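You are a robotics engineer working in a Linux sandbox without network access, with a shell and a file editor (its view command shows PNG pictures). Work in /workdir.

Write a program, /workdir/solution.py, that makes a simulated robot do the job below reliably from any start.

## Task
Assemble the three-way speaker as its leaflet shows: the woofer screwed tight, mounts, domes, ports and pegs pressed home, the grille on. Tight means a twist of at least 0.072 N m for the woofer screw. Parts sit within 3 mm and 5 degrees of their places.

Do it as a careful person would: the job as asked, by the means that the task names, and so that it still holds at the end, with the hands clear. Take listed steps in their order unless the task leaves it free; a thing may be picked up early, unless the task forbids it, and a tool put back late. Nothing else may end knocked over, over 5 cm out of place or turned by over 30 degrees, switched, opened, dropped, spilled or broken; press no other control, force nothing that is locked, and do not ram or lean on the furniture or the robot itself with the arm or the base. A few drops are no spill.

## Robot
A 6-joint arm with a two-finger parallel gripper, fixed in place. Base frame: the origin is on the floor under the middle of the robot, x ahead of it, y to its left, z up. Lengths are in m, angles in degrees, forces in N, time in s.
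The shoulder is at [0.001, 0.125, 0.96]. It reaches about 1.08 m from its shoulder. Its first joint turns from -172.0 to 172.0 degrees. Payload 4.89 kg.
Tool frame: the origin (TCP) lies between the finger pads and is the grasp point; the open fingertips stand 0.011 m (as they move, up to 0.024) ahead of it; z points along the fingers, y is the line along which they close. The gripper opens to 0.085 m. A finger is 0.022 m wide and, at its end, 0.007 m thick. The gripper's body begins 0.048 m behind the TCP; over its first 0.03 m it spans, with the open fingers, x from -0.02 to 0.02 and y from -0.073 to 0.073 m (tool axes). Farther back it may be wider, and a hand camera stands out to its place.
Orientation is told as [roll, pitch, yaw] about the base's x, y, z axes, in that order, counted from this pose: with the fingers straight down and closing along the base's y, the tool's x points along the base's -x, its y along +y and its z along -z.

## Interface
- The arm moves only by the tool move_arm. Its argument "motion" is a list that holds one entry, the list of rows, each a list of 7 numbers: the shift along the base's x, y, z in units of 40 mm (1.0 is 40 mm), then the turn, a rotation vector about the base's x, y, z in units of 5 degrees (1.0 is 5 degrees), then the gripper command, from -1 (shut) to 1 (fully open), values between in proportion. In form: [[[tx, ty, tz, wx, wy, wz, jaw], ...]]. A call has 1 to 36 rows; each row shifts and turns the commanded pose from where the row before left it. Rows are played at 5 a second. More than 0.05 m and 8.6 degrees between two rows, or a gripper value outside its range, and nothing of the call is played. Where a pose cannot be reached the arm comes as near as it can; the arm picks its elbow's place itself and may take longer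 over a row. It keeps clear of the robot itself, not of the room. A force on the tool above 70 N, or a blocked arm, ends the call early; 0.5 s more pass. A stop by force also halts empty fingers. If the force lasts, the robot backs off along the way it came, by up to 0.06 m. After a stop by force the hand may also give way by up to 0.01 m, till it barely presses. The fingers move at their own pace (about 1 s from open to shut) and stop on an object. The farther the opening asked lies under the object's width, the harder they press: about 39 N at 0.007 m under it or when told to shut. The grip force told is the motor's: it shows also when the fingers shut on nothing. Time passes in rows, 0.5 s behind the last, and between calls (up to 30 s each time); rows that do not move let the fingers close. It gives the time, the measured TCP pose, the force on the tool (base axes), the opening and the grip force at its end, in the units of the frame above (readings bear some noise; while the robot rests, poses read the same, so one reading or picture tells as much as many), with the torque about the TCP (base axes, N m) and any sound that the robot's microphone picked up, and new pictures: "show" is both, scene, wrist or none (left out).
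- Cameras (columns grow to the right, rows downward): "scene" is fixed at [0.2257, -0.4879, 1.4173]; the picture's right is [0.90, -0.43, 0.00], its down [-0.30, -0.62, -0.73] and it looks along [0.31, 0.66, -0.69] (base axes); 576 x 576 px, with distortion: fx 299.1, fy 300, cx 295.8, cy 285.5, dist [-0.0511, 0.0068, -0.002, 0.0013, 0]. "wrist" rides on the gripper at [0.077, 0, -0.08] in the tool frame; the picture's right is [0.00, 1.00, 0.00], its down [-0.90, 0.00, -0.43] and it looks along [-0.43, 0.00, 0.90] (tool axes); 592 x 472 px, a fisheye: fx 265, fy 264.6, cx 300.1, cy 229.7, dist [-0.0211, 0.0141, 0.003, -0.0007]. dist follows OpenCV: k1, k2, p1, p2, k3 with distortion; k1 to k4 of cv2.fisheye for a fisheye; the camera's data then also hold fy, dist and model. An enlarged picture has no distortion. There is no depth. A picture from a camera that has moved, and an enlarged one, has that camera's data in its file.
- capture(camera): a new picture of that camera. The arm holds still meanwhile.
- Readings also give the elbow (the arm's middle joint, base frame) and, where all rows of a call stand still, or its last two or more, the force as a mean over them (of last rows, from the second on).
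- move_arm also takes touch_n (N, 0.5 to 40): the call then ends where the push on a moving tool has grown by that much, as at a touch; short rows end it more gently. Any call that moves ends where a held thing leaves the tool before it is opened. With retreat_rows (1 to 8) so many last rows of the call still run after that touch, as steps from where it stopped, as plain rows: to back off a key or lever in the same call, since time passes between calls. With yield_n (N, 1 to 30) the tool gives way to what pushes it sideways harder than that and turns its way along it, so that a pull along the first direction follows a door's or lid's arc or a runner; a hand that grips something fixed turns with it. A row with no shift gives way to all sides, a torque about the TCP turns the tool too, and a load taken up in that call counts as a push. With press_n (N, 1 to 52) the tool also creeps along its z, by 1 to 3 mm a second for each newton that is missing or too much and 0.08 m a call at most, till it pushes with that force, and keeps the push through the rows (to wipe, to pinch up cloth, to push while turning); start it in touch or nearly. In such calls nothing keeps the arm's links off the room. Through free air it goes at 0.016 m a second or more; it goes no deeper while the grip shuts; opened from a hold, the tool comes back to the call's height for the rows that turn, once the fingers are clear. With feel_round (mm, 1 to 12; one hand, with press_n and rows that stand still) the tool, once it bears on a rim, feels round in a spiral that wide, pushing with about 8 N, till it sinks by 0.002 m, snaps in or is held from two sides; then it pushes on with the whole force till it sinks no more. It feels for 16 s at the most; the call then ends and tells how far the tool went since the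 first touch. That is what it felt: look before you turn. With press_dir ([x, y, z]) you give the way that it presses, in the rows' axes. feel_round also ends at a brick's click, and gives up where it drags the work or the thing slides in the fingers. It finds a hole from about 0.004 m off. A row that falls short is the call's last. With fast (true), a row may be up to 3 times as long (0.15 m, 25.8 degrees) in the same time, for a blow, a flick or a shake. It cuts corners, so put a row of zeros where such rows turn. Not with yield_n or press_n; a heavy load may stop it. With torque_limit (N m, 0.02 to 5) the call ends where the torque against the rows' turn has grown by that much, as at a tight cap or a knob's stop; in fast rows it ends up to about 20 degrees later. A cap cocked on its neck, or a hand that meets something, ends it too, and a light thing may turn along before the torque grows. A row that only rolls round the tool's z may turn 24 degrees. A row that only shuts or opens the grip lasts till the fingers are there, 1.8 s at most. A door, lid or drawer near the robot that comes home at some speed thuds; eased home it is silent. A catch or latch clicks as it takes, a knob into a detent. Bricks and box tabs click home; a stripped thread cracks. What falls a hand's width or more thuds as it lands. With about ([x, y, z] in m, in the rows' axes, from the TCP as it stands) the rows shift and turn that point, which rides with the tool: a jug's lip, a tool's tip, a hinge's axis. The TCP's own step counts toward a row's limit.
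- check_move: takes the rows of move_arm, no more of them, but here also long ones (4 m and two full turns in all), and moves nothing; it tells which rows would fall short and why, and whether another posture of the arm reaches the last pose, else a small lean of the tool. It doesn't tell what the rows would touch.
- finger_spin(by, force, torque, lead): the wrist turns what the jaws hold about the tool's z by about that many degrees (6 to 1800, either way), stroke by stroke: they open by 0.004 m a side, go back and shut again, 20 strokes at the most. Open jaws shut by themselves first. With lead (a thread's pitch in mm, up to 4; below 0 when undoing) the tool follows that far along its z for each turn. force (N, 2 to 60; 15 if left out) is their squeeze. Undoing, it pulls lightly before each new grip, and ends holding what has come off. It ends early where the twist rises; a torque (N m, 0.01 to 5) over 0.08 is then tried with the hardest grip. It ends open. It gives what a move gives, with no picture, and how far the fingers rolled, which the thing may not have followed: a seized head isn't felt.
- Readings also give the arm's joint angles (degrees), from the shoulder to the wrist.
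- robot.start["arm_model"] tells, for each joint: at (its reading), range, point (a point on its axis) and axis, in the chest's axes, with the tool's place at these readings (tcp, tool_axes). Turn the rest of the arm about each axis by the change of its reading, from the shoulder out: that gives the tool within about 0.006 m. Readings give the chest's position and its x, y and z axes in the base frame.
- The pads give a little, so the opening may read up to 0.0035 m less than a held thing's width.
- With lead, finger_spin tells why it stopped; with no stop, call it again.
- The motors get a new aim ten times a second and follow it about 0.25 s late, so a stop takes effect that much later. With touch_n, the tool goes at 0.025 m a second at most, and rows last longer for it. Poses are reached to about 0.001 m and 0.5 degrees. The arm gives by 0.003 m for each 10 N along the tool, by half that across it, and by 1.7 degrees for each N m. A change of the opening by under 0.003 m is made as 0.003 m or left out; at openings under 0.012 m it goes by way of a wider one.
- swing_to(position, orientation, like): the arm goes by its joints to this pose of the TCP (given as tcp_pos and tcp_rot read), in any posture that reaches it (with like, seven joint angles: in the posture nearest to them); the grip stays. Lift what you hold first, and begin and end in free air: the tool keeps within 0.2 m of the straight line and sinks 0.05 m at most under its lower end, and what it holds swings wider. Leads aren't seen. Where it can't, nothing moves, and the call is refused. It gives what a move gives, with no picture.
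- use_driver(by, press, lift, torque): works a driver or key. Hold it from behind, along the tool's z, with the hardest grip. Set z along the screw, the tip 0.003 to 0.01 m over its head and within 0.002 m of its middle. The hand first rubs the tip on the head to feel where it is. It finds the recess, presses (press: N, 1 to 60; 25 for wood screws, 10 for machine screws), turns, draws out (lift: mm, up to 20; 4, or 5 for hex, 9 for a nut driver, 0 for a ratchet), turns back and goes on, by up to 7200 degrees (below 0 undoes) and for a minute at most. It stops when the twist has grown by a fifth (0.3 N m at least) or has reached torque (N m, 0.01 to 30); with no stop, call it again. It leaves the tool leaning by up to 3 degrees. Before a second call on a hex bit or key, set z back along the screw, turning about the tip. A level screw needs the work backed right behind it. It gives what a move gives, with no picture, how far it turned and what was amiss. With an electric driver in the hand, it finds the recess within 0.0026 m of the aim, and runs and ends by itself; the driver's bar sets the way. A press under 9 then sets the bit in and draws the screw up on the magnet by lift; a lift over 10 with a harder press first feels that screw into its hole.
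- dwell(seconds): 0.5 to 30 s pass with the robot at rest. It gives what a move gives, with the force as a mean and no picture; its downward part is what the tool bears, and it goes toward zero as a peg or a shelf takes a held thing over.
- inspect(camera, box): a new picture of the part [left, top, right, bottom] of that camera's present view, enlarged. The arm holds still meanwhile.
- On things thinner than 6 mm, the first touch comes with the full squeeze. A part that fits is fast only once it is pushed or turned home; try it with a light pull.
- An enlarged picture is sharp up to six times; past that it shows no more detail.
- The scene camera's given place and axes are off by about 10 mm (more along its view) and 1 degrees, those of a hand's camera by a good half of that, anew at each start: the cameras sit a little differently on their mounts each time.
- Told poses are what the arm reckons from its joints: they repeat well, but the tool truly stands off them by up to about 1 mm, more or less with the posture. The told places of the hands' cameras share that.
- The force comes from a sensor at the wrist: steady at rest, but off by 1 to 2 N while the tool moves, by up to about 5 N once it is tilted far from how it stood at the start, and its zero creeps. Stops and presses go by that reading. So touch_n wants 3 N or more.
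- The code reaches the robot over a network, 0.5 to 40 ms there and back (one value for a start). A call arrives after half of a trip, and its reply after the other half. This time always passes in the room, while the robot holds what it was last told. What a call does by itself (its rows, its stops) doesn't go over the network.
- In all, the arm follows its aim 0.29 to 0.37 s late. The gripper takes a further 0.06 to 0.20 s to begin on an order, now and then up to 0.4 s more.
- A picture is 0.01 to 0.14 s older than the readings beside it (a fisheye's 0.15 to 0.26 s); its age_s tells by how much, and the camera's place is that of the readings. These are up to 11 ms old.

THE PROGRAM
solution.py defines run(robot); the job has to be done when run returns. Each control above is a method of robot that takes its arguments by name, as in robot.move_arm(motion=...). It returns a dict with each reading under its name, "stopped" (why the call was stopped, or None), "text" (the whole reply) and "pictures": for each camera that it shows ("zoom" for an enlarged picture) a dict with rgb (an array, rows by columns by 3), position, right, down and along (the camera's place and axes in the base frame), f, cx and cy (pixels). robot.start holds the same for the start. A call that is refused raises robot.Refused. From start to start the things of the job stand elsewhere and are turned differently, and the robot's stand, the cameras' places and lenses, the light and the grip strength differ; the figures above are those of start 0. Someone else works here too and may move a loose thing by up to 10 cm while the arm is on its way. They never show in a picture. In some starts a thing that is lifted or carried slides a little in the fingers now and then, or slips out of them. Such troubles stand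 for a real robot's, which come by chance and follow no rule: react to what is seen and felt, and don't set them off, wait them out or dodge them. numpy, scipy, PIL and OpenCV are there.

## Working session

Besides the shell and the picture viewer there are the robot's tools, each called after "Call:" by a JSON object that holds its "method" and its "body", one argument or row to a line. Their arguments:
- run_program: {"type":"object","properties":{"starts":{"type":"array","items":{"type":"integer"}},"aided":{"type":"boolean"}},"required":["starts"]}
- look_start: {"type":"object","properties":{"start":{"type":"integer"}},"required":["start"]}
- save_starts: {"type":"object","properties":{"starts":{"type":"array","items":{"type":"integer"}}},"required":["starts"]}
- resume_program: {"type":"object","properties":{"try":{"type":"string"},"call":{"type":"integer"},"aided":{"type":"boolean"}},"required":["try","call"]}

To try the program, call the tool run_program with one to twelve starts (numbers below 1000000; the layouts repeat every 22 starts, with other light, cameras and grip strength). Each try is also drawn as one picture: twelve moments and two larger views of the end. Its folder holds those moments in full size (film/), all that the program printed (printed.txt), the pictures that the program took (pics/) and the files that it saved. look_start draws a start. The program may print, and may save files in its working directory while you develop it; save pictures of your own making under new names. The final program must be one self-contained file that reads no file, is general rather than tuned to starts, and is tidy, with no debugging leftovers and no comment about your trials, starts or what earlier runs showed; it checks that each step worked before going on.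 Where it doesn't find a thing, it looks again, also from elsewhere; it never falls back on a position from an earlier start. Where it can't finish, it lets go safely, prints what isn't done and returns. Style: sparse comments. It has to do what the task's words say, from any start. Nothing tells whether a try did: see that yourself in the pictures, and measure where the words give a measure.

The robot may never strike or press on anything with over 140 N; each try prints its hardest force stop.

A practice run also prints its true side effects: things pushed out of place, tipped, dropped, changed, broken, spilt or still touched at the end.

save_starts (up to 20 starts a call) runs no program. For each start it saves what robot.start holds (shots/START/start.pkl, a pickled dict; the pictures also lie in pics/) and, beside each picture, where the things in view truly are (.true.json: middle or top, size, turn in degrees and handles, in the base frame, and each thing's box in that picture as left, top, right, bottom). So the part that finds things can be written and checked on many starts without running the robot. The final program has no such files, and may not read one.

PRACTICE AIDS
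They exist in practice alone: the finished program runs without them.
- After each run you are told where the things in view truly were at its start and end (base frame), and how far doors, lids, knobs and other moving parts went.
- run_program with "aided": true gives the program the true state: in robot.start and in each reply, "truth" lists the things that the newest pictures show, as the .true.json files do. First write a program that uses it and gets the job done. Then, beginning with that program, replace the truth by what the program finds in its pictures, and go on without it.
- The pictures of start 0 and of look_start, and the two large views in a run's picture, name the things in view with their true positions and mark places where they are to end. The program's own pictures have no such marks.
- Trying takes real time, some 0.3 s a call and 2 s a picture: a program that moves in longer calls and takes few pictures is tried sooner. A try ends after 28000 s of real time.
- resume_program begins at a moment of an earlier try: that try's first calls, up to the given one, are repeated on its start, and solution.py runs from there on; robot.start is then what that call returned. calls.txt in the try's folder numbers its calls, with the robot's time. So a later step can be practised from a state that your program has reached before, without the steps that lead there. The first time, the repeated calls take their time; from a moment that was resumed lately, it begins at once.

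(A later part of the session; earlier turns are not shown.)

```bash
cd /workdir && cat src/a_base.py src/b_shapes.py src/d_kit.py
```

```text
"""Assembles the three-way speaker: woofer, screws, mounts, domes, ports, pegs and grille, in that order."""
import math
from contextlib import suppress
from dataclasses import dataclass, field
from functools import cache, cached_property, lru_cache
from itertools import product
from operator import itemgetter

import cv2
import numpy as np
from scipy import ndimage
from scipy.cluster.vq import kmeans2
from scipy.optimize import least_squares
from scipy.spatial.transform import Rotation

UP = np.array([0.0, 0.0, 1.0])
FINGERS_DOWN = np.diag([-1.0, 1.0, -1.0])
MAX_OPENING = 0.085
DEGREE = math.pi / 180
second = itemgetter(1)
inverse = np.linalg.inv


class Trouble(Exception):
    """A step that did not work out and may be tried again."""

    def __init__(self, message, tries=1):
        super().__init__(message)
        self.tries = tries


# ---------------------------------------------------------------- geometry

def vec(*values):
    return np.array(values, float)


def dot(a, b):
    return np.einsum("...i,...i->...", a, b)


def norm(v):
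    return np.sqrt(dot(v, v))


def unit(v):
    return v / np.maximum(norm(v), 1e-12)[..., None]


def level(v):
    return v * vec(1, 1, 0)


def ramp(value, zero, one):
    return np.clip((value - zero) / (one - zero), 0, 1)


def turn(rotvec):
    return Rotation.from_rotvec(rotvec).as_matrix()


def rotvec_of(matrix):
    return Rotation.from_matrix(matrix).as_rotvec()


def heading(angle):
    return np.stack([np.cos(angle), np.sin(angle), np.zeros_like(angle)], -1)


def azimuth(v):
    return np.arctan2(v[..., 1], v[..., 0])


def wrap(angle, period=2 * math.pi):
    return (angle + period / 2) % period - period / 2


def angle_between(a, b):
    return np.arccos(np.clip(dot(unit(a), unit(b)), -1, 1))


def align(a, b):
    """The smallest rotation that takes direction a to direction b."""
    return turn(unit(np.cross(a, b)) * angle_between(a, b)[..., None])


def pose(rotation=np.eye(3), position=np.zeros(3)):
    T = np.zeros(np.broadcast_shapes(np.shape(rotation)[:-2], np.shape(position)[:-1]) + (4, 4))
    T[..., :3, :3], T[..., :3, 3], T[..., 3, 3] = rotation, position, 1
    return T


def spun(angle, position=np.zeros(3)):
    return pose(turn(np.multiply.outer(angle, UP)), position)


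def apply(T, points):
    """Points moved by one pose, or by each of many poses."""
    points = np.asarray(points, float)
    offset = T[..., None, :3, 3] if T.ndim > 2 and points.ndim > 1 else T[..., :3, 3]
    return points @ np.swapaxes(T[..., :3, :3], -1, -2) + offset


def shifted(T, offset):
    return pose(T[..., :3, :3], T[..., :3, 3] + offset)


def swivelled(T, rotation, pivot):
    return pose(rotation, pivot) @ shifted(T, -pivot)


def axes(z, x):
    """The rotation with this z axis and an x axis as near to the given one as can be."""
    z = unit(z)
    x = unit(x - z * dot(x, z)[..., None])
    return np.stack(np.broadcast_arrays(x, np.cross(z, x), z), -1)


def between(A, B, shares):
    rotation = turn(np.multiply.outer(shares, rotvec_of(B[:3, :3] @ A[:3, :3].T))) @ A[:3, :3]
    return pose(rotation, A[:3, 3] + np.multiply.outer(shares, B[:3, 3] - A[:3, 3]))


def gap(A, B):
    cosine = ((A[..., :3, :3] * B[..., :3, :3]).sum((-1, -2)) - 1) / 2
    return norm(B[..., :3, 3] - A[..., :3, 3]), np.arccos(np.clip(cosine, -1, 1))


def lookup(image, uv, border=0.0):
    """Bilinear samples of an image at pixel positions of any shape."""
    flat = np.clip(uv.reshape(-1, 2), -9, 9999).astype(np.float32)
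    count = len(flat)
    flat = np.concatenate([flat, np.zeros((256 - count % 256, 2), np.float32)]).reshape(-1, 256, 2)
    values = cv2.remap(image, flat, None, cv2.INTER_LINEAR, borderValue=(border,) * 4)
    return values.reshape(-1, *image.shape[2:])[:count].reshape(uv.shape[:-1] + image.shape[2:])


# ---------------------------------------------------------------- shapes (drawn in mm, used in m)

CORNERS = [(1, 1), (-1, 1), (-1, -1), (1, -1)]


def circle(x, y, z, radius, count=None, span=(0, 2 * math.pi)):
    count = count or int(np.clip(radius * 2.2, 14, 56))
    angles = span[0] + (np.arange(count) + 0.5) / count * (span[1] - span[0])
    return (vec(x, y, z) + radius * heading(angles)) / 1000, heading(angles + math.pi / 2)


def stroke(a, b, count):
    shares = (np.arange(count)[:, None] + 0.5) / count
    return (a + shares * (b - a)) / 1000, np.tile(unit(b - a), (count, 1))


def rectangle(x, y, z, half_x, half_y, pitch=10, rounding=0):
    centres = [vec(x + sx * (half_x - rounding), y + sy * (half_y - rounding), z) for sx, sy in CORNERS]
    curves = []
    for k, (a, b) in enumerate(zip(centres, centres[1:] + centres[:1])):
        start, end = k * math.pi / 2, (k + 1) * math.pi / 2
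        out = rounding * heading(end)
        curves.append(stroke(a + out, b + out, max(2, int(math.dist(a, b) / pitch))))
        if rounding:
            curves.append(circle(*a, rounding, 6, (start, end)))
    return curves


def joined(curves):
    return tuple(np.vstack(part) for part in zip(*curves))


class Section:
    """The signed distance from a polygon with holes."""
    RIM = 4

    def __init__(self, outline, holes=(), cell=0.05):
        self.low, self.high, self.cell = outline.min(0) - self.RIM, outline.max(0) + self.RIM, cell
        solid = np.zeros(((self.high - self.low) / cell).astype(int)[::-1] + 2, np.uint8)
        for polygon, value in [(outline, 1)] + [(hole, 0) for hole in holes]:
            cv2.fillPoly(solid, [np.round((polygon - self.low) / cell).astype(np.int32)], value)
        outer, inner = (cv2.distanceTransform(mask, cv2.DIST_L2, 5) for mask in (1 - solid, solid))
        self.field = (outer - np.maximum(inner - 1, 0)) * np.float32(cell / 1000)

    def distance(self, spots):
        held = np.clip(spots * 1000, self.low, self.high)
        beyond = norm(spots - held / 1000)
        near = lookup(self.field, (held - self.low) / self.cell)
        return np.where(beyond > 1e-9, np.hypot(near, beyond) * 0.3 + (near + beyond) * 0.7, near)


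class Shape:
    middle, radius, symmetry = np.zeros(3), 0.0, 0

    def distance(self, points):
        raise NotImplementedError

    def unhidden(self, points, eye):
        rays = unit(eye - points)
        nearest = dot(self.middle - points, rays)
        first = np.maximum(nearest - self.radius, 0)
        steps = first[:, None] + np.maximum(nearest + self.radius - first, 0)[:, None] * np.linspace(0, 1, 40) ** 1.5
        return self.distance(points[:, None] + steps[..., None] * rays[:, None]).min(1) > -0.00015

    @cached_property
    def skin(self):
        """Points spread over the surface."""
        pitch = min(self.radius / 7, 0.007)
        span = np.arange(-self.radius, self.radius, pitch)
        points = self.middle + np.stack(np.meshgrid(span, span, span), -1).reshape(-1, 3)
        points = points[np.abs(self.distance(points) - 0.1 * pitch) < 0.6 * pitch]
        for _ in range(3):
            slope = np.stack([self.distance(points + e) - self.distance(points - e) for e in np.eye(3) * 3e-4], -1)
            points = points - unit(slope) * self.distance(points)[:, None]
        return points[np.abs(self.distance(points)) < 3e-4]


class Lathe(Shape):
    """A turned part, z up as it is fitted. The profile runs (radius, height) up the outside, down the inside."""

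    def __init__(self, *profile):
        self.profile = np.array(profile, float)
        self.width, self.height = self.profile.max(0) * (0.002, 0.001)
        self.middle, self.radius = UP * self.height / 2, math.hypot(self.width, self.height) / 2
        self.section = Section(np.where(self.profile[:, :1] > 0, self.profile, self.profile - (9, 0)))

    def distance(self, points):
        return self.section.distance(np.stack([norm(points[..., :2]), points[..., 2]], -1))

    def outline(self, eye):
        curves, pitch = [], self.radius * 1000 / 22
        out, bearing = norm(eye[:2]) * 1000 + 1e-6, azimuth(eye)
        for before, here, after in zip(np.roll(self.profile, 1, 0), self.profile, np.roll(self.profile, -1, 0)):
            if here[0] == 0:
                continue
            entry, leave = unit(here - before), unit(after - here)
            if entry[0] * leave[1] - entry[1] * leave[0] > 0.6:
                curves.append(circle(0, 0, here[1], here[0], int(np.clip(5 * here[0] / pitch, 14, 72))))
            if leave[1] > 0.1:
                cosine = (here[0] + leave[0] / leave[1] * (eye[2] * 1000 - here[1])) / out
                for side in (1, -1) if abs(cosine) < 1 else ():
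                    way = heading(bearing + side * math.acos(cosine))
                    count = int(math.dist(here, after) / pitch) + 1
                    curves.append(stroke(way * here[0] + UP * here[1], way * after[0] + UP * after[1], count))
        points, tangents = joined(curves)
        keep = self.unhidden(points, eye)
        return points[keep], tangents[keep]

    def lying(self):
        """The pose in which it lies on its side, its top toward +x."""
        solid = np.vstack([self.profile, self.profile * (-1, 1)]) / 1000
        rises = np.arange(-30, 30, 0.2) * DEGREE
        drops = ((self.middle[2] - solid[:, 1]) * np.sin(rises)[:, None] + solid[:, 0] * np.cos(rises)[:, None]).max(1)
        rotation = turn(vec(0, math.pi / 2 - rises[drops.argmin()], 0))
        return pose(rotation, UP * drops.min() - rotation @ self.middle)


class Board(Shape):
    """A plate with round holes and slots, its origin in the middle of its underside."""

    def __init__(self, size, holes=(), slots=(), rounding=0, symmetry=2):
        length, width, height = size
        self.width, self.height, self.symmetry = width / 1000, height / 1000, symmetry
        self.middle, self.radius, self.half = UP * self.height / 2, norm(vec(*size)) / 2000, vec(length, width) / 2000

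        def drawn(pitch, count):
            return ([joined(rectangle(0, 0, height, length / 2, width / 2, pitch, rounding))]
                    + [circle(x, y, height, radius, count) for x, y, radius in holes]
                    + [joined(rectangle(x, y, height, *half, pitch)) for x, y, *half in slots])

        self.curves = joined(drawn(length / 28, None))
        polygons = [points[:, :2] * 1000 for points, _ in drawn(0.4, 90)]
        self.section = Section(cv2.convexHull(polygons[0].astype(np.float32))[:, 0], polygons[1:], 0.2)

    def distance(self, points):
        across, along = self.section.distance(points[..., :2]), np.abs(points[..., 2] - self.middle[2]) - self.middle[2]
        return np.hypot(np.maximum(across, 0), np.maximum(along, 0)) + np.minimum(np.maximum(across, along), 0)

    def outline(self, eye):
        points, tangents = self.curves
        if self.height > 0.03:
            return points, tangents
        seen = self.unhidden(level(points), eye)
        return np.vstack([points, level(points)[seen]]), np.vstack([tangents, tangents[seen]])


class Woofer(Shape):
    middle, radius, width, height, symmetry = UP * 0.035, 0.065, 0.093, 0.066, 4
    SEAT, FACE = 0.0435, 0.0475
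    HOLES = np.array([(0.037 * sx, 0.037 * sy, 0.0475) for sx, sy in CORNERS])

    def __init__(self):
        self.body = Lathe((0, 0), (30, 0), (30, 20), (37, 43.5), (30, 43.5), (10, 38), (10, 57), (8.7, 61.5), (5, 65),
                          (0, 66))
        self.frame = Board((94, 94, 4), [(37 * sx, 37 * sy, 2.75) for sx, sy in CORNERS] + [(0, 0, 30.2)], rounding=11)

    def distance(self, points):
        return np.minimum(self.frame.distance(points - UP * self.SEAT), self.body.distance(points))

    def outline(self, eye):
        points, tangents = self.frame.outline(eye - UP * self.SEAT)
        keep = self.unhidden(points + UP * self.SEAT, eye) & ((points[:, 2] > 0) | (norm(points) > 0.04))
        return points[keep] + UP * self.SEAT, tangents[keep]


class Group(Shape):
    """Shapes that move as one, each with its pose in the frame of the first."""

    def __init__(self, members):
        self.members, self.middle, self.radius = members, members[0][0].middle, members[0][0].radius

    def outline(self, eye):
        outlines = [(shape.outline(apply(inverse(T), eye)), T) for shape, T in self.members]
        return joined((apply(T, points), tangents @ T[:3, :3].T) for (points, tangents), T in outlines)


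# ---------------------------------------------------------------- the kit

@dataclass(eq=False)
class Kind:
    name: str
    shape: Shape
    colour: str
    count: int = 1
    seats: list = ()            # where it ends up, in mm in the cabinet's frame
    travel: float = 0.0         # from the mouth of its hole to its seat
    entry: float = 0.0          # how deep in its hole it stands by itself
    release: tuple = ()         # how far above its seat it may be let go, best first
    grips: tuple = ()           # (height along its axis, width there)
    straddle: tuple = ()        # (height, opening) at which the fingertips bear on it
    spare_grips: tuple = ()     # these serve only to move it

    @cached_property
    def rests(self):
        """The poses in which it can rest on a level surface; the first is how it is laid out."""
        if not isinstance(self.shape, Lathe):
            return [pose()]
        lying, inverted = self.shape.lying(), pose(FINGERS_DOWN, UP * self.shape.height)
        return [lying, pose(), inverted] if self.shape.height > self.shape.width else [pose(), lying, inverted]


def cup(body, flange, bore, height):
    return Lathe((0, 0), (body - 1, 0), (body, 1), (body, height - 6), (flange, height - 6), (flange, height),
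                 (bore, height), (bore, 3), (0, 3))


def dome(body, flange, recess, height):
    return Lathe((0, 0), (body - 1, 0), (body, 1), (body, height - 8), (flange, height - 8), (flange, height - 1),
                 (flange - 1, height), (recess, height), (recess - 1.5, height - 1.5), (0, height - 1.5))


def block(length, pitch, radius):
    return Board((length, 37, 20), [(pitch * (k - 1.5), 0, radius) for k in range(4)])


PEG_HOLES = [(126 * sx, 66 * sy) for sx, sy in CORNERS]
SCREW_HOLES = [(-62 + 37 * sx, 37 * sy) for sx, sy in CORNERS]
PORT_HOLES = [(68, 49), (68, -49)]
CABINET_HOLES = ([(x, y, 4.1) for x, y in PEG_HOLES] + [(x, y, 2.5) for x, y in SCREW_HOLES]
                 + [(x, y, 13.1) for x, y in PORT_HOLES] + [(-62, 0, 38.2), (24, 0, 26.1), (100, 0, 18.1)])

CABINET = Kind("cabinet", Board((280, 160, 76), CABINET_HOLES, symmetry=1), "wood")
BLOCKS = [Kind("peg block", block(172, 42, 4.4), "wood"), Kind("screw block", block(141, 34, 2.8), "wood")]
WOOFER = Kind("woofer", Woofer(), "grey", 1, [(-62, 0, 32.5)], 0.0435, 0.041, (0.0,), [(0.056, 0.02)])
SCREW = Kind("screw", Lathe((0, 0), (1.8, 0), (2.4, 0.6), (2.4, 16), (4.5, 16), (4.5, 18.9), (3.3, 20.1), (0, 20.1)),
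             "steel", 4, [(x, y, 64) for x, y in SCREW_HOLES], 0.016, 0.004, (0.0085, 0.0105), [(0.0172, 0.009)], (),
             [(0.004, 0.0048)])
MOUNTS = [Kind("midrange mount", cup(26, 30, 23, 40), "black", 1, [(24, 0, 42)], 0.034, 0.012, (0.003, 0.012),
               [(0.038, 0.06)], (0.040, 0.042), [(0.008, 0.052)]),
          Kind("tweeter mount", cup(18, 22, 15, 30), "black", 1, [(100, 0, 52)], 0.024, 0.01, (0.003, 0.012),
               [(0.028, 0.044)], (0.030, 0.028), [(0.008, 0.036)])]
DOMES = [Kind("midrange dome", dome(22.5, 28, 17, 34), "grey", 1, [(24, 0, 56)], 0.026, 0.01, (0.003, 0.012),
              [(0.031, 0.056)], (0.034, 0.037), [(0.006, 0.045)]),
         Kind("tweeter dome", dome(14.5, 20, 12, 24), "grey", 1, [(100, 0, 66)], 0.016, 0.006, (0.003, 0.008),
              [(0.021, 0.04)], (0.024, 0.025), [(0.005, 0.029)])]
PORT = Kind("port", Lathe((10, 0), (12, 0), (13, 1), (13, 45), (17.5, 45), (17.5, 53), (10, 53)), "grey", 2,
            [(x, y, 31) for x, y in PORT_HOLES], 0.045, 0.015, (0.003, 0.012, 0.022), [(0.049, 0.035)], (0.053, 0.02),
            [(0.012, 0.026), (0.028, 0.026)])
PEG = Kind("peg", Lathe((0, 0), (3.1, 0), (3.9, 0.8), (3.9, 10), (6.9, 10), (6.9, 40), (2.9, 40), (2.9, 48), (1.2, 51),
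                        (0, 51)),
           "brass", 4, [(x, y, 66) for x, y in PEG_HOLES], 0.010, 0.003, (0.003,), [(0.026, 0.0138), (0.034, 0.0138)],
           (0.040, 0.02), [(0.017, 0.0138), (0.004, 0.0078), (0.045, 0.0058)])
GRILLE = Kind("grille", Board((280, 160, 10), [(x, y, 3.3) for x, y in PEG_HOLES],
                              [(0, 29.3 * k, 112, 10.3) for k in range(-2, 3)]),
              "walnut", 1, [(0, 0, 106)], 0.011, 0.0085, (0.0,), [(0.006, 0.038)], (0.010, 0.022))
PARTS = [WOOFER, SCREW, *MOUNTS, *DOMES, PORT, PEG, GRILLE]


@dataclass(eq=False)
class Thing:
    kind: Kind
    T: np.ndarray
    seat: np.ndarray = None     # its seat in the cabinet's frame, once it is in its hole
    views: list = field(default_factory=list)

    @property
    def centre(self):
        return apply(self.T, self.kind.shape.middle)

    @property
    def skin(self):
        return apply(self.T, self.kind.shape.skin)

    @property
    def lying(self):
        return abs(self.T[2, 2]) < 0.7

    def distance(self, points):
        return self.kind.shape.distance(apply(inverse(self.T), points))

    def unhidden(self, points, eye):
        ray = unit(eye - points)
        keep = norm(np.cross(self.centre - points, ray)) > self.kind.shape.radius
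        if not keep.all():
            keep[~keep] = self.kind.shape.unhidden(apply(inverse(self.T), points[~keep]), apply(inverse(self.T), eye))
        return keep
```

```bash
cd /workdir && cat src/c_vision.py src/e_arm.py
```

```text
# ---------------------------------------------------------------- pictures and outline fitting

def told_camera(picture):
    return pose(axes(vec(*picture["along"]), vec(*picture["right"])), picture["position"])


def chroma(rgb):
    red, green, blue = cv2.split(np.log(cv2.GaussianBlur(rgb.astype(np.float32), (0, 0), 0.8) + 8))
    return green - red, green - blue


def mat_tint(pictures):
    """The chroma that the green mat has in one camera's pictures."""
    a, b = (np.concatenate([c.ravel() for c in part]) for part in zip(*(chroma(p["rgb"]) for p in pictures)))
    green = (a + b > 0.24) & (a > 0.09) & (b > 0.04)
    return (float(np.median(a[green])), float(np.median(b[green]))) if green.mean() > 0.01 else (0.19, 0.16)


@dataclass
class Lens:
    """How the hand camera differs from what is told of it."""
    tint: tuple
    correction: np.ndarray = field(default_factory=pose)
    gain: float = 1.0
    mount: np.ndarray = field(default_factory=lambda: CAMERA_MOUNT)     # its told pose in the tool's frame


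class View:
    """A picture, the pose of its camera, and the part of it that is not hidden."""

    def __init__(self, picture, lens):
        self.rgb, self.lens = np.asarray(picture["rgb"]), lens
        self.told = told_camera(picture)
        self.focal = vec(picture["f"], picture.get("fy", picture["f"]))
        self.centre = vec(picture["cx"], picture["cy"]) - 0.5
        self.fisheye = picture["dist"] if picture.get("model") == "fisheye" else None
        self.clear = np.pad(np.ones(np.array(self.rgb.shape[:2]) - 6, np.uint8), 3)
        if self.fisheye is not None:
            rows, columns = np.indices(self.clear.shape)
            self.clear[np.hypot(columns - self.centre[0], rows - self.centre[1]) > 1.06 * self.focal[0]] = 0
        self.colours = {}

    @property
    def camera(self):
        return self.told @ self.lens.correction

    @property
    def eye(self):
        return self.camera[:3, 3]

    def project(self, points, lens=None):
        lens = lens or self.lens
        local = apply(inverse(self.told @ lens.correction), points)
        xy = local[..., :2] / np.maximum(local[..., 2:], 1e-4)
        if self.fisheye is not None:
            radius = np.maximum(norm(xy), 1e-9)
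            theta = np.arctan(radius)
            xy = xy * (theta / radius * np.polyval([*self.fisheye[::-1], 1], theta ** 2))[..., None]
        return np.clip(xy * self.focal * lens.gain + self.centre, -5000, 5000)

    def sees(self, points):
        return lookup(self.clear, self.project(points)) > 0

    def pixel_size(self, point):
        local = apply(inverse(self.camera), point)
        return (max(local[2], 1e-3) if self.fisheye is None else norm(local)) / self.focal[0]

    def cover(self, image, points, value):
        cv2.fillConvexPoly(image, cv2.convexHull(np.round(self.project(points)).astype(np.int32)), value)

    def colour(self, material):
        """How much each pixel looks like this material, from 0 to 255."""
        if (material, self.lens.tint) not in self.colours:
            a, b = (channel - offset for channel, offset in zip(chroma(self.rgb), self.lens.tint))
            mat = ramp(np.hypot(a, b), 0.1, 0.06)
            grey = ramp(a, -0.04, -0.11) * ramp(a, -0.33, -0.27) * ramp(b, 0.05, -0.02)
            glare = ramp(self.rgb[..., 0].astype(np.float32), 235, 248)
            light = self.rgb[..., 1].astype(np.float32)
            light /= (light * mat).sum() / mat.sum() if mat.mean() > 0.02 else 125
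            shade = (cv2.blur(light * grey, (121, 121)) + 0.075) / (cv2.blur(grey, (121, 121)) + 0.15)
            shares = {"mat": mat, "grey": grey, "black": grey * ramp(light, 1.0, 0.8), "brass": ramp(b, 0.25, 0.6),
                      "steel": np.maximum(grey * ramp(light / shade, 1.1, 1.35), 0.5 * (1 - mat)),
                      "walnut": ramp(a, -0.3, -0.44) * ramp(b, 0.3, 0.2),
                      "wood": np.maximum(ramp(a, -0.2, -0.28) * ramp(b, 0.03, 0.1), glare * ramp(b, 0.06, 0.14))}
            self.colours[material, self.lens.tint] = (255 * shares[material]).astype(np.uint8)
        return self.colours[material, self.lens.tint]

    def shows(self, material, points):
        return lookup(self.colour(material) * self.clear, self.project(points)) / np.float32(255)

    @lru_cache(maxsize=12)
    def slope(self, blur):
        """Derivatives along the columns and rows of brightness and two colour differences."""
        rgb = cv2.GaussianBlur(self.rgb.astype(np.float32), (0, 0), blur)
        light = rgb.mean(2)
        scale = 260 / (light + 40)
        tones = np.dstack([130 * np.log(light + 40), (rgb[..., 0] - rgb[..., 1]) * scale,
                           (rgb[..., 2] - rgb[..., 1]) * scale * 0.6])
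        return [(cv2.Scharr(tones, -1, *order, scale=blur) / 2).astype(np.int16) for order in ((1, 0), (0, 1))]


class Edges:
    """The picture's edges along the normals of a model's outline."""

    def __init__(self, view, shape, T, reach, occluders=()):
        points, tangents = shape.outline(apply(inverse(T), view.eye))
        points, tangents = apply(T, points), tangents @ T[:3, :3].T
        keep = view.sees(points)
        for other in occluders:
            keep[keep] = other.unhidden(points[keep], view.eye)
        self.view, self.points = view, points[keep]
        self.uv = view.project(self.points)
        self.normals = unit(view.project(self.points + 1e-4 * tangents[keep]) - self.uv)[:, ::-1] * vec(1, -1)
        self.step = 0.5 if reach < 12 else 1.0
        half = int(reach / self.step) + 2
        self.offsets = np.arange(-half, half + 1) * self.step
        spots = self.uv[:, None] + self.offsets[:, None] * self.normals[:, None]
        dx, dy = (lookup(d, spots) / 16 for d in view.slope(0.8 if reach < 12 else 1.2))
        nx, ny = self.normals[:, 0, None, None], self.normals[:, 1, None, None]
        self.strength = norm(dx * nx + dy * ny)
        peak = self.strength >= ndimage.maximum_filter1d(self.strength, 5, axis=1)
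        peak[:, [0, -1]] = False
        clean = np.maximum(self.strength - norm(dy * nx - dx * ny) - 1, 0) * peak * lookup(view.clear, spots)
        within = int(max(1.5, 0.0008 / view.pixel_size(T[:3, 3])) / self.step)
        shadow = ndimage.minimum_filter1d(lookup(view.colour("mat"), spots), 2 * within + 1, axis=1) / 255
        self.weight = clean / (clean + 4) * (1 - 0.85 * shadow)

    def rates(self, twists, pivot):
        """Pixels along the normals for a unit of each twist."""
        moves = twists[:, None, :3] + np.cross(twists[:, None, 3:], self.points - pivot)
        return dot(self.view.project(self.points + 1e-3 * moves) - self.uv, self.normals).T * 1e3

    def agreement(self, shifts, width):
        table = ndimage.gaussian_filter1d(self.weight, width / self.step, axis=1, mode="constant")
        table = np.minimum(table * 2.5 * width / self.step,
                           ndimage.maximum_filter1d(self.weight, int(4 * width / self.step) | 1, axis=1))
        table[:, [0, -1]] = 0
        index = np.clip((shifts - self.offsets[0]) / self.step + 0.5, 0, len(self.offsets) - 1).astype(int)
        return np.take_along_axis(table, index, 1).sum(0)

    def nearest(self, width):
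        """For each outline point, the offset of the likeliest edge and its weight."""
        score = self.weight * np.exp(-0.5 * (self.offsets / width) ** 2)
        best, rows = score[:, 1:-1].argmax(1) + 1, np.arange(len(score))
        a, b, c = (self.strength[rows, best + k] for k in (-1, 0, 1))
        fraction = np.clip(0.5 * (a - c) / np.minimum(a - 2 * b + c, -1e-6), -0.5, 0.5)
        return self.offsets[best] + fraction * self.step, self.weight[rows, best]


def freedoms(slides=(), turns=()):
    """Twists, each scaled to its expected size: slides in metres, turns in radians."""
    return np.array([np.r_[s, 0, 0, 0] for s in slides] + [np.r_[0, 0, 0, t] for t in turns], float)


def on_plane(slide, spin, rise, turns=()):
    return freedoms(np.diag([slide, slide, rise]), [UP * spin, *turns])


def twisted(T, twist, pivot):
    return shifted(swivelled(T, turn(twist[3:]), pivot), twist[:3])


def fit(shape, T, views, twists, occluders=(), pivot=None):
    """The pose near T at which the shape's outline lies on the pictures' edges, and the share that does."""
    pivot = apply(T, shape.middle) if pivot is None else pivot
    extent = norm(norm(twists[:, :3]) + shape.radius * norm(twists[:, 3:]))
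    pixel = min((view.pixel_size(pivot) for view in views), default=1.0)
    random = np.random.default_rng(0)
    state = np.zeros(len(twists))

    def survey(reach):
        now = twisted(T, state @ twists, pivot)
        found = [Edges(view, shape, now, reach, occluders) for view in views]
        found = [edges for edges in found if len(edges.points)]
        return found, [edges.rates(twists, pivot + state @ twists[:, :3]) for edges in found]

    spread = 1.0
    while spread * extent / pixel > 1.2:
        found, rates = survey(min(2.5 * spread * extent / pixel + 2, 150))
        if not found:
            return T, 0.0
        guesses, scatter = np.zeros((1, len(twists))), spread
        for _ in range(3):
            guesses = np.repeat(guesses, 1200 // len(guesses), 0)
            guesses = guesses + scatter * random.normal(size=guesses.shape)
            width = max(0.16 * scatter * extent / pixel, 0.8)
            score = sum(edges.agreement(rate @ guesses.T, width) for edges, rate in zip(found, rates))
            score = score - 0.004 * score.max() * ((state + guesses) ** 2).sum(1)
            guesses, scatter = guesses[np.argsort(-score)[:20]], scatter * 0.4
        state += guesses[0]
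        spread *= 0.2
    for width in (2.0, 1.5, 1.2, 1.0):
        found, rates = survey(4)
        if not found:
            return T, 0.0
        offsets, weights = (np.concatenate(x) for x in zip(*(edges.nearest(width) for edges in found)))
        rate, change = np.vstack(rates), np.zeros(len(twists))
        for _ in range(4):
            trust = weights / (1 + ((offsets - rate @ change) / (0.6 * width)) ** 2)
            change = np.linalg.solve(rate.T @ (rate * trust[:, None]) + 4 * np.eye(len(twists)),
                                     rate.T @ (trust * offsets) - 4 * state)
        state += change
    hits = (weights > 0.2) & (np.abs(offsets - rate @ change) < max(1.2, 0.00025 / pixel))
    return twisted(T, state @ twists, pivot), hits.sum() / max(len(hits), 40)


def calibrate(views, shape, T, doubt, height=None):
    """Corrects the views' lens from a level shape that they show from several sides; gives the shape's pose."""
    matches, lens = [], views[0].lens
    for view in views:
        if view.sees(apply(T, shape.curves[0])).mean() > 0.35:
            seen, quality = fit(shape, T, [view], freedoms(np.eye(3) * doubt, np.eye(3) * 0.012))
            if quality > 0.55:
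                edges = Edges(view, shape, seen, 4)
                offsets, weights = edges.nearest(1.0)
                matches.append((view, apply(inverse(seen), edges.points), edges.uv + offsets[:, None] * edges.normals,
                                edges.normals * (weights * (np.abs(offsets) < 1.5))[:, None]))
    if len(matches) < 6:
        raise Trouble("the cabinet was not seen from enough sides")

    def unpack(x):
        return Lens(lens.tint, pose(turn(x[3:6]), x[:3]), 1 + x[6]), twisted(T, np.r_[x[7:10], 0, 0, x[10]], T[:3, 3])

    def errors(x):
        guess, place = unpack(x)
        return np.concatenate([dot(view.project(apply(place, points), guess) - uv, normals)
                               for view, points, uv, normals in matches]
                              + [x[3:7] * 100, [] if height is None else np.full(400, (place[2, 3] - height) * 1000)])

    rough = least_squares(errors, np.zeros(11), x_scale=0.001).x
    best, T = unpack(least_squares(errors, rough, x_scale=0.001, loss="soft_l1", f_scale=0.3).x)
    lens.correction, lens.gain = best.correction, best.gain
    return T


# ---------------------------------------------------------------- the robot's own shape

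CAMERA_MOUNT = pose(axes(vec(-0.4305, 0, 0.9026), vec(0, 1, 0)), vec(0.077, 0, -0.08))
PAD_WIDTH = 0.022


def fingertip(opening):
    """How far the fingertips stand ahead of the TCP."""
    return np.interp(opening, [0, 0.012, 0.02, 0.04, 0.06, 0.085], [0.0241, 0.0244, 0.0242, 0.0225, 0.0189, 0.0111])


@cache
def hand_balls(opening):
    """Centres and radii, in the tool's frame, of balls that fill the fingers and the hand."""
    half, tip = opening * 500, fingertip(opening) * 1000
    pad = [(x, y, 0, 0) for x in (-11, -5.5, 0, 5.5, 11) for y in (0, 7.2)]
    pad += [(x, y, -z, 0) for x in (-11, 11) for y in (0, 7.2) for z in (5, 10, 16, 24)]
    pad += [(x, 3.6, -z, 3.6) for x in (-7.4, 0, 7.4) for z in (3.6, 9, 15, 22, 30)]
    carrier = [(x, y, -z, 0) for x in (-7, 0, 7) for y, z in ((12, 5.5), (13.7, 9), (13.7, 14), (13.7, 20), (13.7, 27))]
    joint = [(x, y, -z, 8) for x in (-5.5, 5.5) for y, z in ((7, 33), (14.5, 42), (24, 50))]
    finger = np.array(pad + carrier + joint) + (0, half, tip, 0)
    links = [np.linspace((x, half + 7, tip - 46, 9), (x, 13, -78, 9), 3) for x in (-12, 12)]
    links.append(np.linspace((0, half + 24, tip - 54, 14), (0, max(54, 44 + half / 2.2), -82, 14), 3))
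    side = np.vstack([finger, *links])
    palm = [(0, y, z, 23) for y in (-22, 0, 22) for z in (-68, -88)]
    body = [(0, 0, -z, 42) for z in (118, 145, 172, 200)] + [(79, 0, -96, 23), (52, 0, -106, 12), (-35, 0, -97, 25)]
    balls = np.vstack([side, side * (1, -1, 1, 1), palm, body]) / 1000
    return balls[:, :3], balls[:, 3]


def hide_hand(view, opening):
    tool = view.told @ inverse(view.lens.mount)
    points, radii = hand_balls(round(opening, 4))
    cube = np.array(list(product((-1, 1), repeat=3)))
    boxes = apply(tool, points)[:, None] + (0.85 * radii[:, None, None] + 0.0015) * cube @ tool[:3, :3].T
    in_pad = radii < 0.004
    for side in (1, -1):
        view.cover(view.clear, boxes[(radii == 0) & (points[:, 1] * side > 0)].reshape(-1, 3), 0)
        view.cover(view.clear, boxes[~in_pad & (radii < 0.015) & (points[:, 1] * side > 0)
                                     & (points[:, 2] > -0.1)].reshape(-1, 3), 0)
    view.cover(view.clear, apply(tool, cube * (0.022, 0.075, 0.03) + (0, 0, -0.076)), 0)


class Kinematics:
    LIMITS = np.array([[-168, 168], [-93, 110], [14, 158], [-62, 268], [15, 165], [-171, 171]]) * DEGREE
    BALL_RADII = np.repeat([0.052, 0.05, 0.05, 0.052, 0.06], [2, 3, 3, 6, 1])

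    def __init__(self, start):
        model = start["arm_model"]
        points, spindles = np.array(model["point"]), np.array(model["axis"])
        across = unit(spindles[1])
        self.base = points[0] + np.array(start["chest position"])
        self.upper = norm(np.cross(points[3] - points[1], across))
        self.fore = norm(np.cross(points[4] - points[3], across))
        self.offset = (points[5] - points[0]) @ across
        self.link = abs((points[6] - points[5]) @ spindles[5])
        self.hand = abs((np.array(model["tcp"]) - points[5]) @ spindles[6])
        self.refused = []

    def solve(self, T):
        """Joint angles for tool poses, and which of the poses can be reached."""
        x, z = T[..., :3, 0], T[..., :3, 2]
        wrist = T[..., :3, 3] - self.hand * z - self.base
        radius = np.maximum(norm(wrist[..., :2]), self.offset)
        q1 = wrap(azimuth(wrist) - np.arcsin(self.offset / radius))
        out, across = heading(q1), heading(q1 + math.pi / 2)
        link = unit(np.cross(z, across))
        a, h = dot(wrist - self.link * link, out), (wrist - self.link * link)[..., 2]
        bend = np.clip((a * a + h * h - self.upper ** 2 - self.fore ** 2) / (2 * self.upper * self.fore), -1, 1)
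        q3 = np.arccos(bend)
        q2 = np.arctan2(a, h) - np.arctan2(self.fore * np.sin(q3), self.upper + self.fore * bend)
        q4 = q2 + q3 + np.arctan2(link[..., 2], dot(link, out))
        q6 = np.arctan2(dot(np.cross(x, link), z), -dot(link, x))
        joints = np.stack([q1, q2, q3, q4, angle_between(z, across), q6], -1)
        within = ((joints > self.LIMITS[:, 0]) & (joints < self.LIMITS[:, 1])).all(-1)
        folded = joints[..., 4] > (142 + 18 * np.sin(q6 - 62 * DEGREE) ** 2) * DEGREE
        for posture in self.refused:
            within &= np.abs(joints - posture).max(-1) > 7 * DEGREE
        return joints, within & ~folded & (radius > 0.3)

    def chain(self, joints):
        q1, q2, q3, q4, q5, q6 = np.moveaxis(joints[..., None], -2, 0)
        out, across = heading(q1[..., 0]), heading(q1[..., 0] + math.pi / 2)
        upper, fore, link = (out * np.sin(a) + UP * np.cos(a) for a in (q2, q2 + q3, q2 + q3 - q4 + math.pi / 2))
        z = np.cross(across, link) * np.sin(q5) + across * np.cos(q5)
        elbow = self.base + self.upper * upper
        inner = elbow + self.fore * fore
        middle = inner + self.offset * across
        outer = middle + self.link * link
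        x = -link * np.cos(q6) - np.cross(z, link) * np.sin(q6)
        return pose(axes(z, x), outer + self.hand * z), (elbow, inner, middle, outer), (across, link, z)

    def forward(self, joints):
        return self.chain(joints)[0]

    def path(self, stops):
        """Tool poses, one for each row, that lead by the joints through these poses or as near as can be."""
        joints, path = self.solve(np.array(stops))[0], []
        joints[1:-1] = np.clip(joints[1:-1], *self.LIMITS.T)
        for a, b in zip(joints, joints[1:]):
            fine = self.forward(np.linspace(a, b, 25))
            shift, angle = gap(fine[:-1], fine[1:])
            effort = np.r_[0, np.cumsum(np.maximum(shift / 0.046, angle / (8 * DEGREE)))]
            if effort[-1] > 0.01:
                marks = np.linspace(0, effort[-1], math.ceil(effort[-1]) + 1)
                shares = np.interp(marks, effort, np.linspace(0, 1, 25))
                path += list(self.forward(a + np.r_[shares[1:], 1][:, None] * (b - a)))
        return np.array(path + [stops[-1]])

    def balls(self, joints):
        """Centres of balls that fill the wrist and the forearm."""
        _, (elbow, inner, middle, outer), (across, link, z) = self.chain(joints)
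        centres = [outer - 0.015 * z, outer + 0.03 * z, middle - 0.015 * link, middle + 0.02 * link,
                   middle + 0.055 * link, inner - 0.015 * across, inner + 0.03 * across, inner + 0.08 * across]
        return np.stack(centres + [inner + (elbow - inner) * k / 7 for k in range(1, 8)], -2)
```

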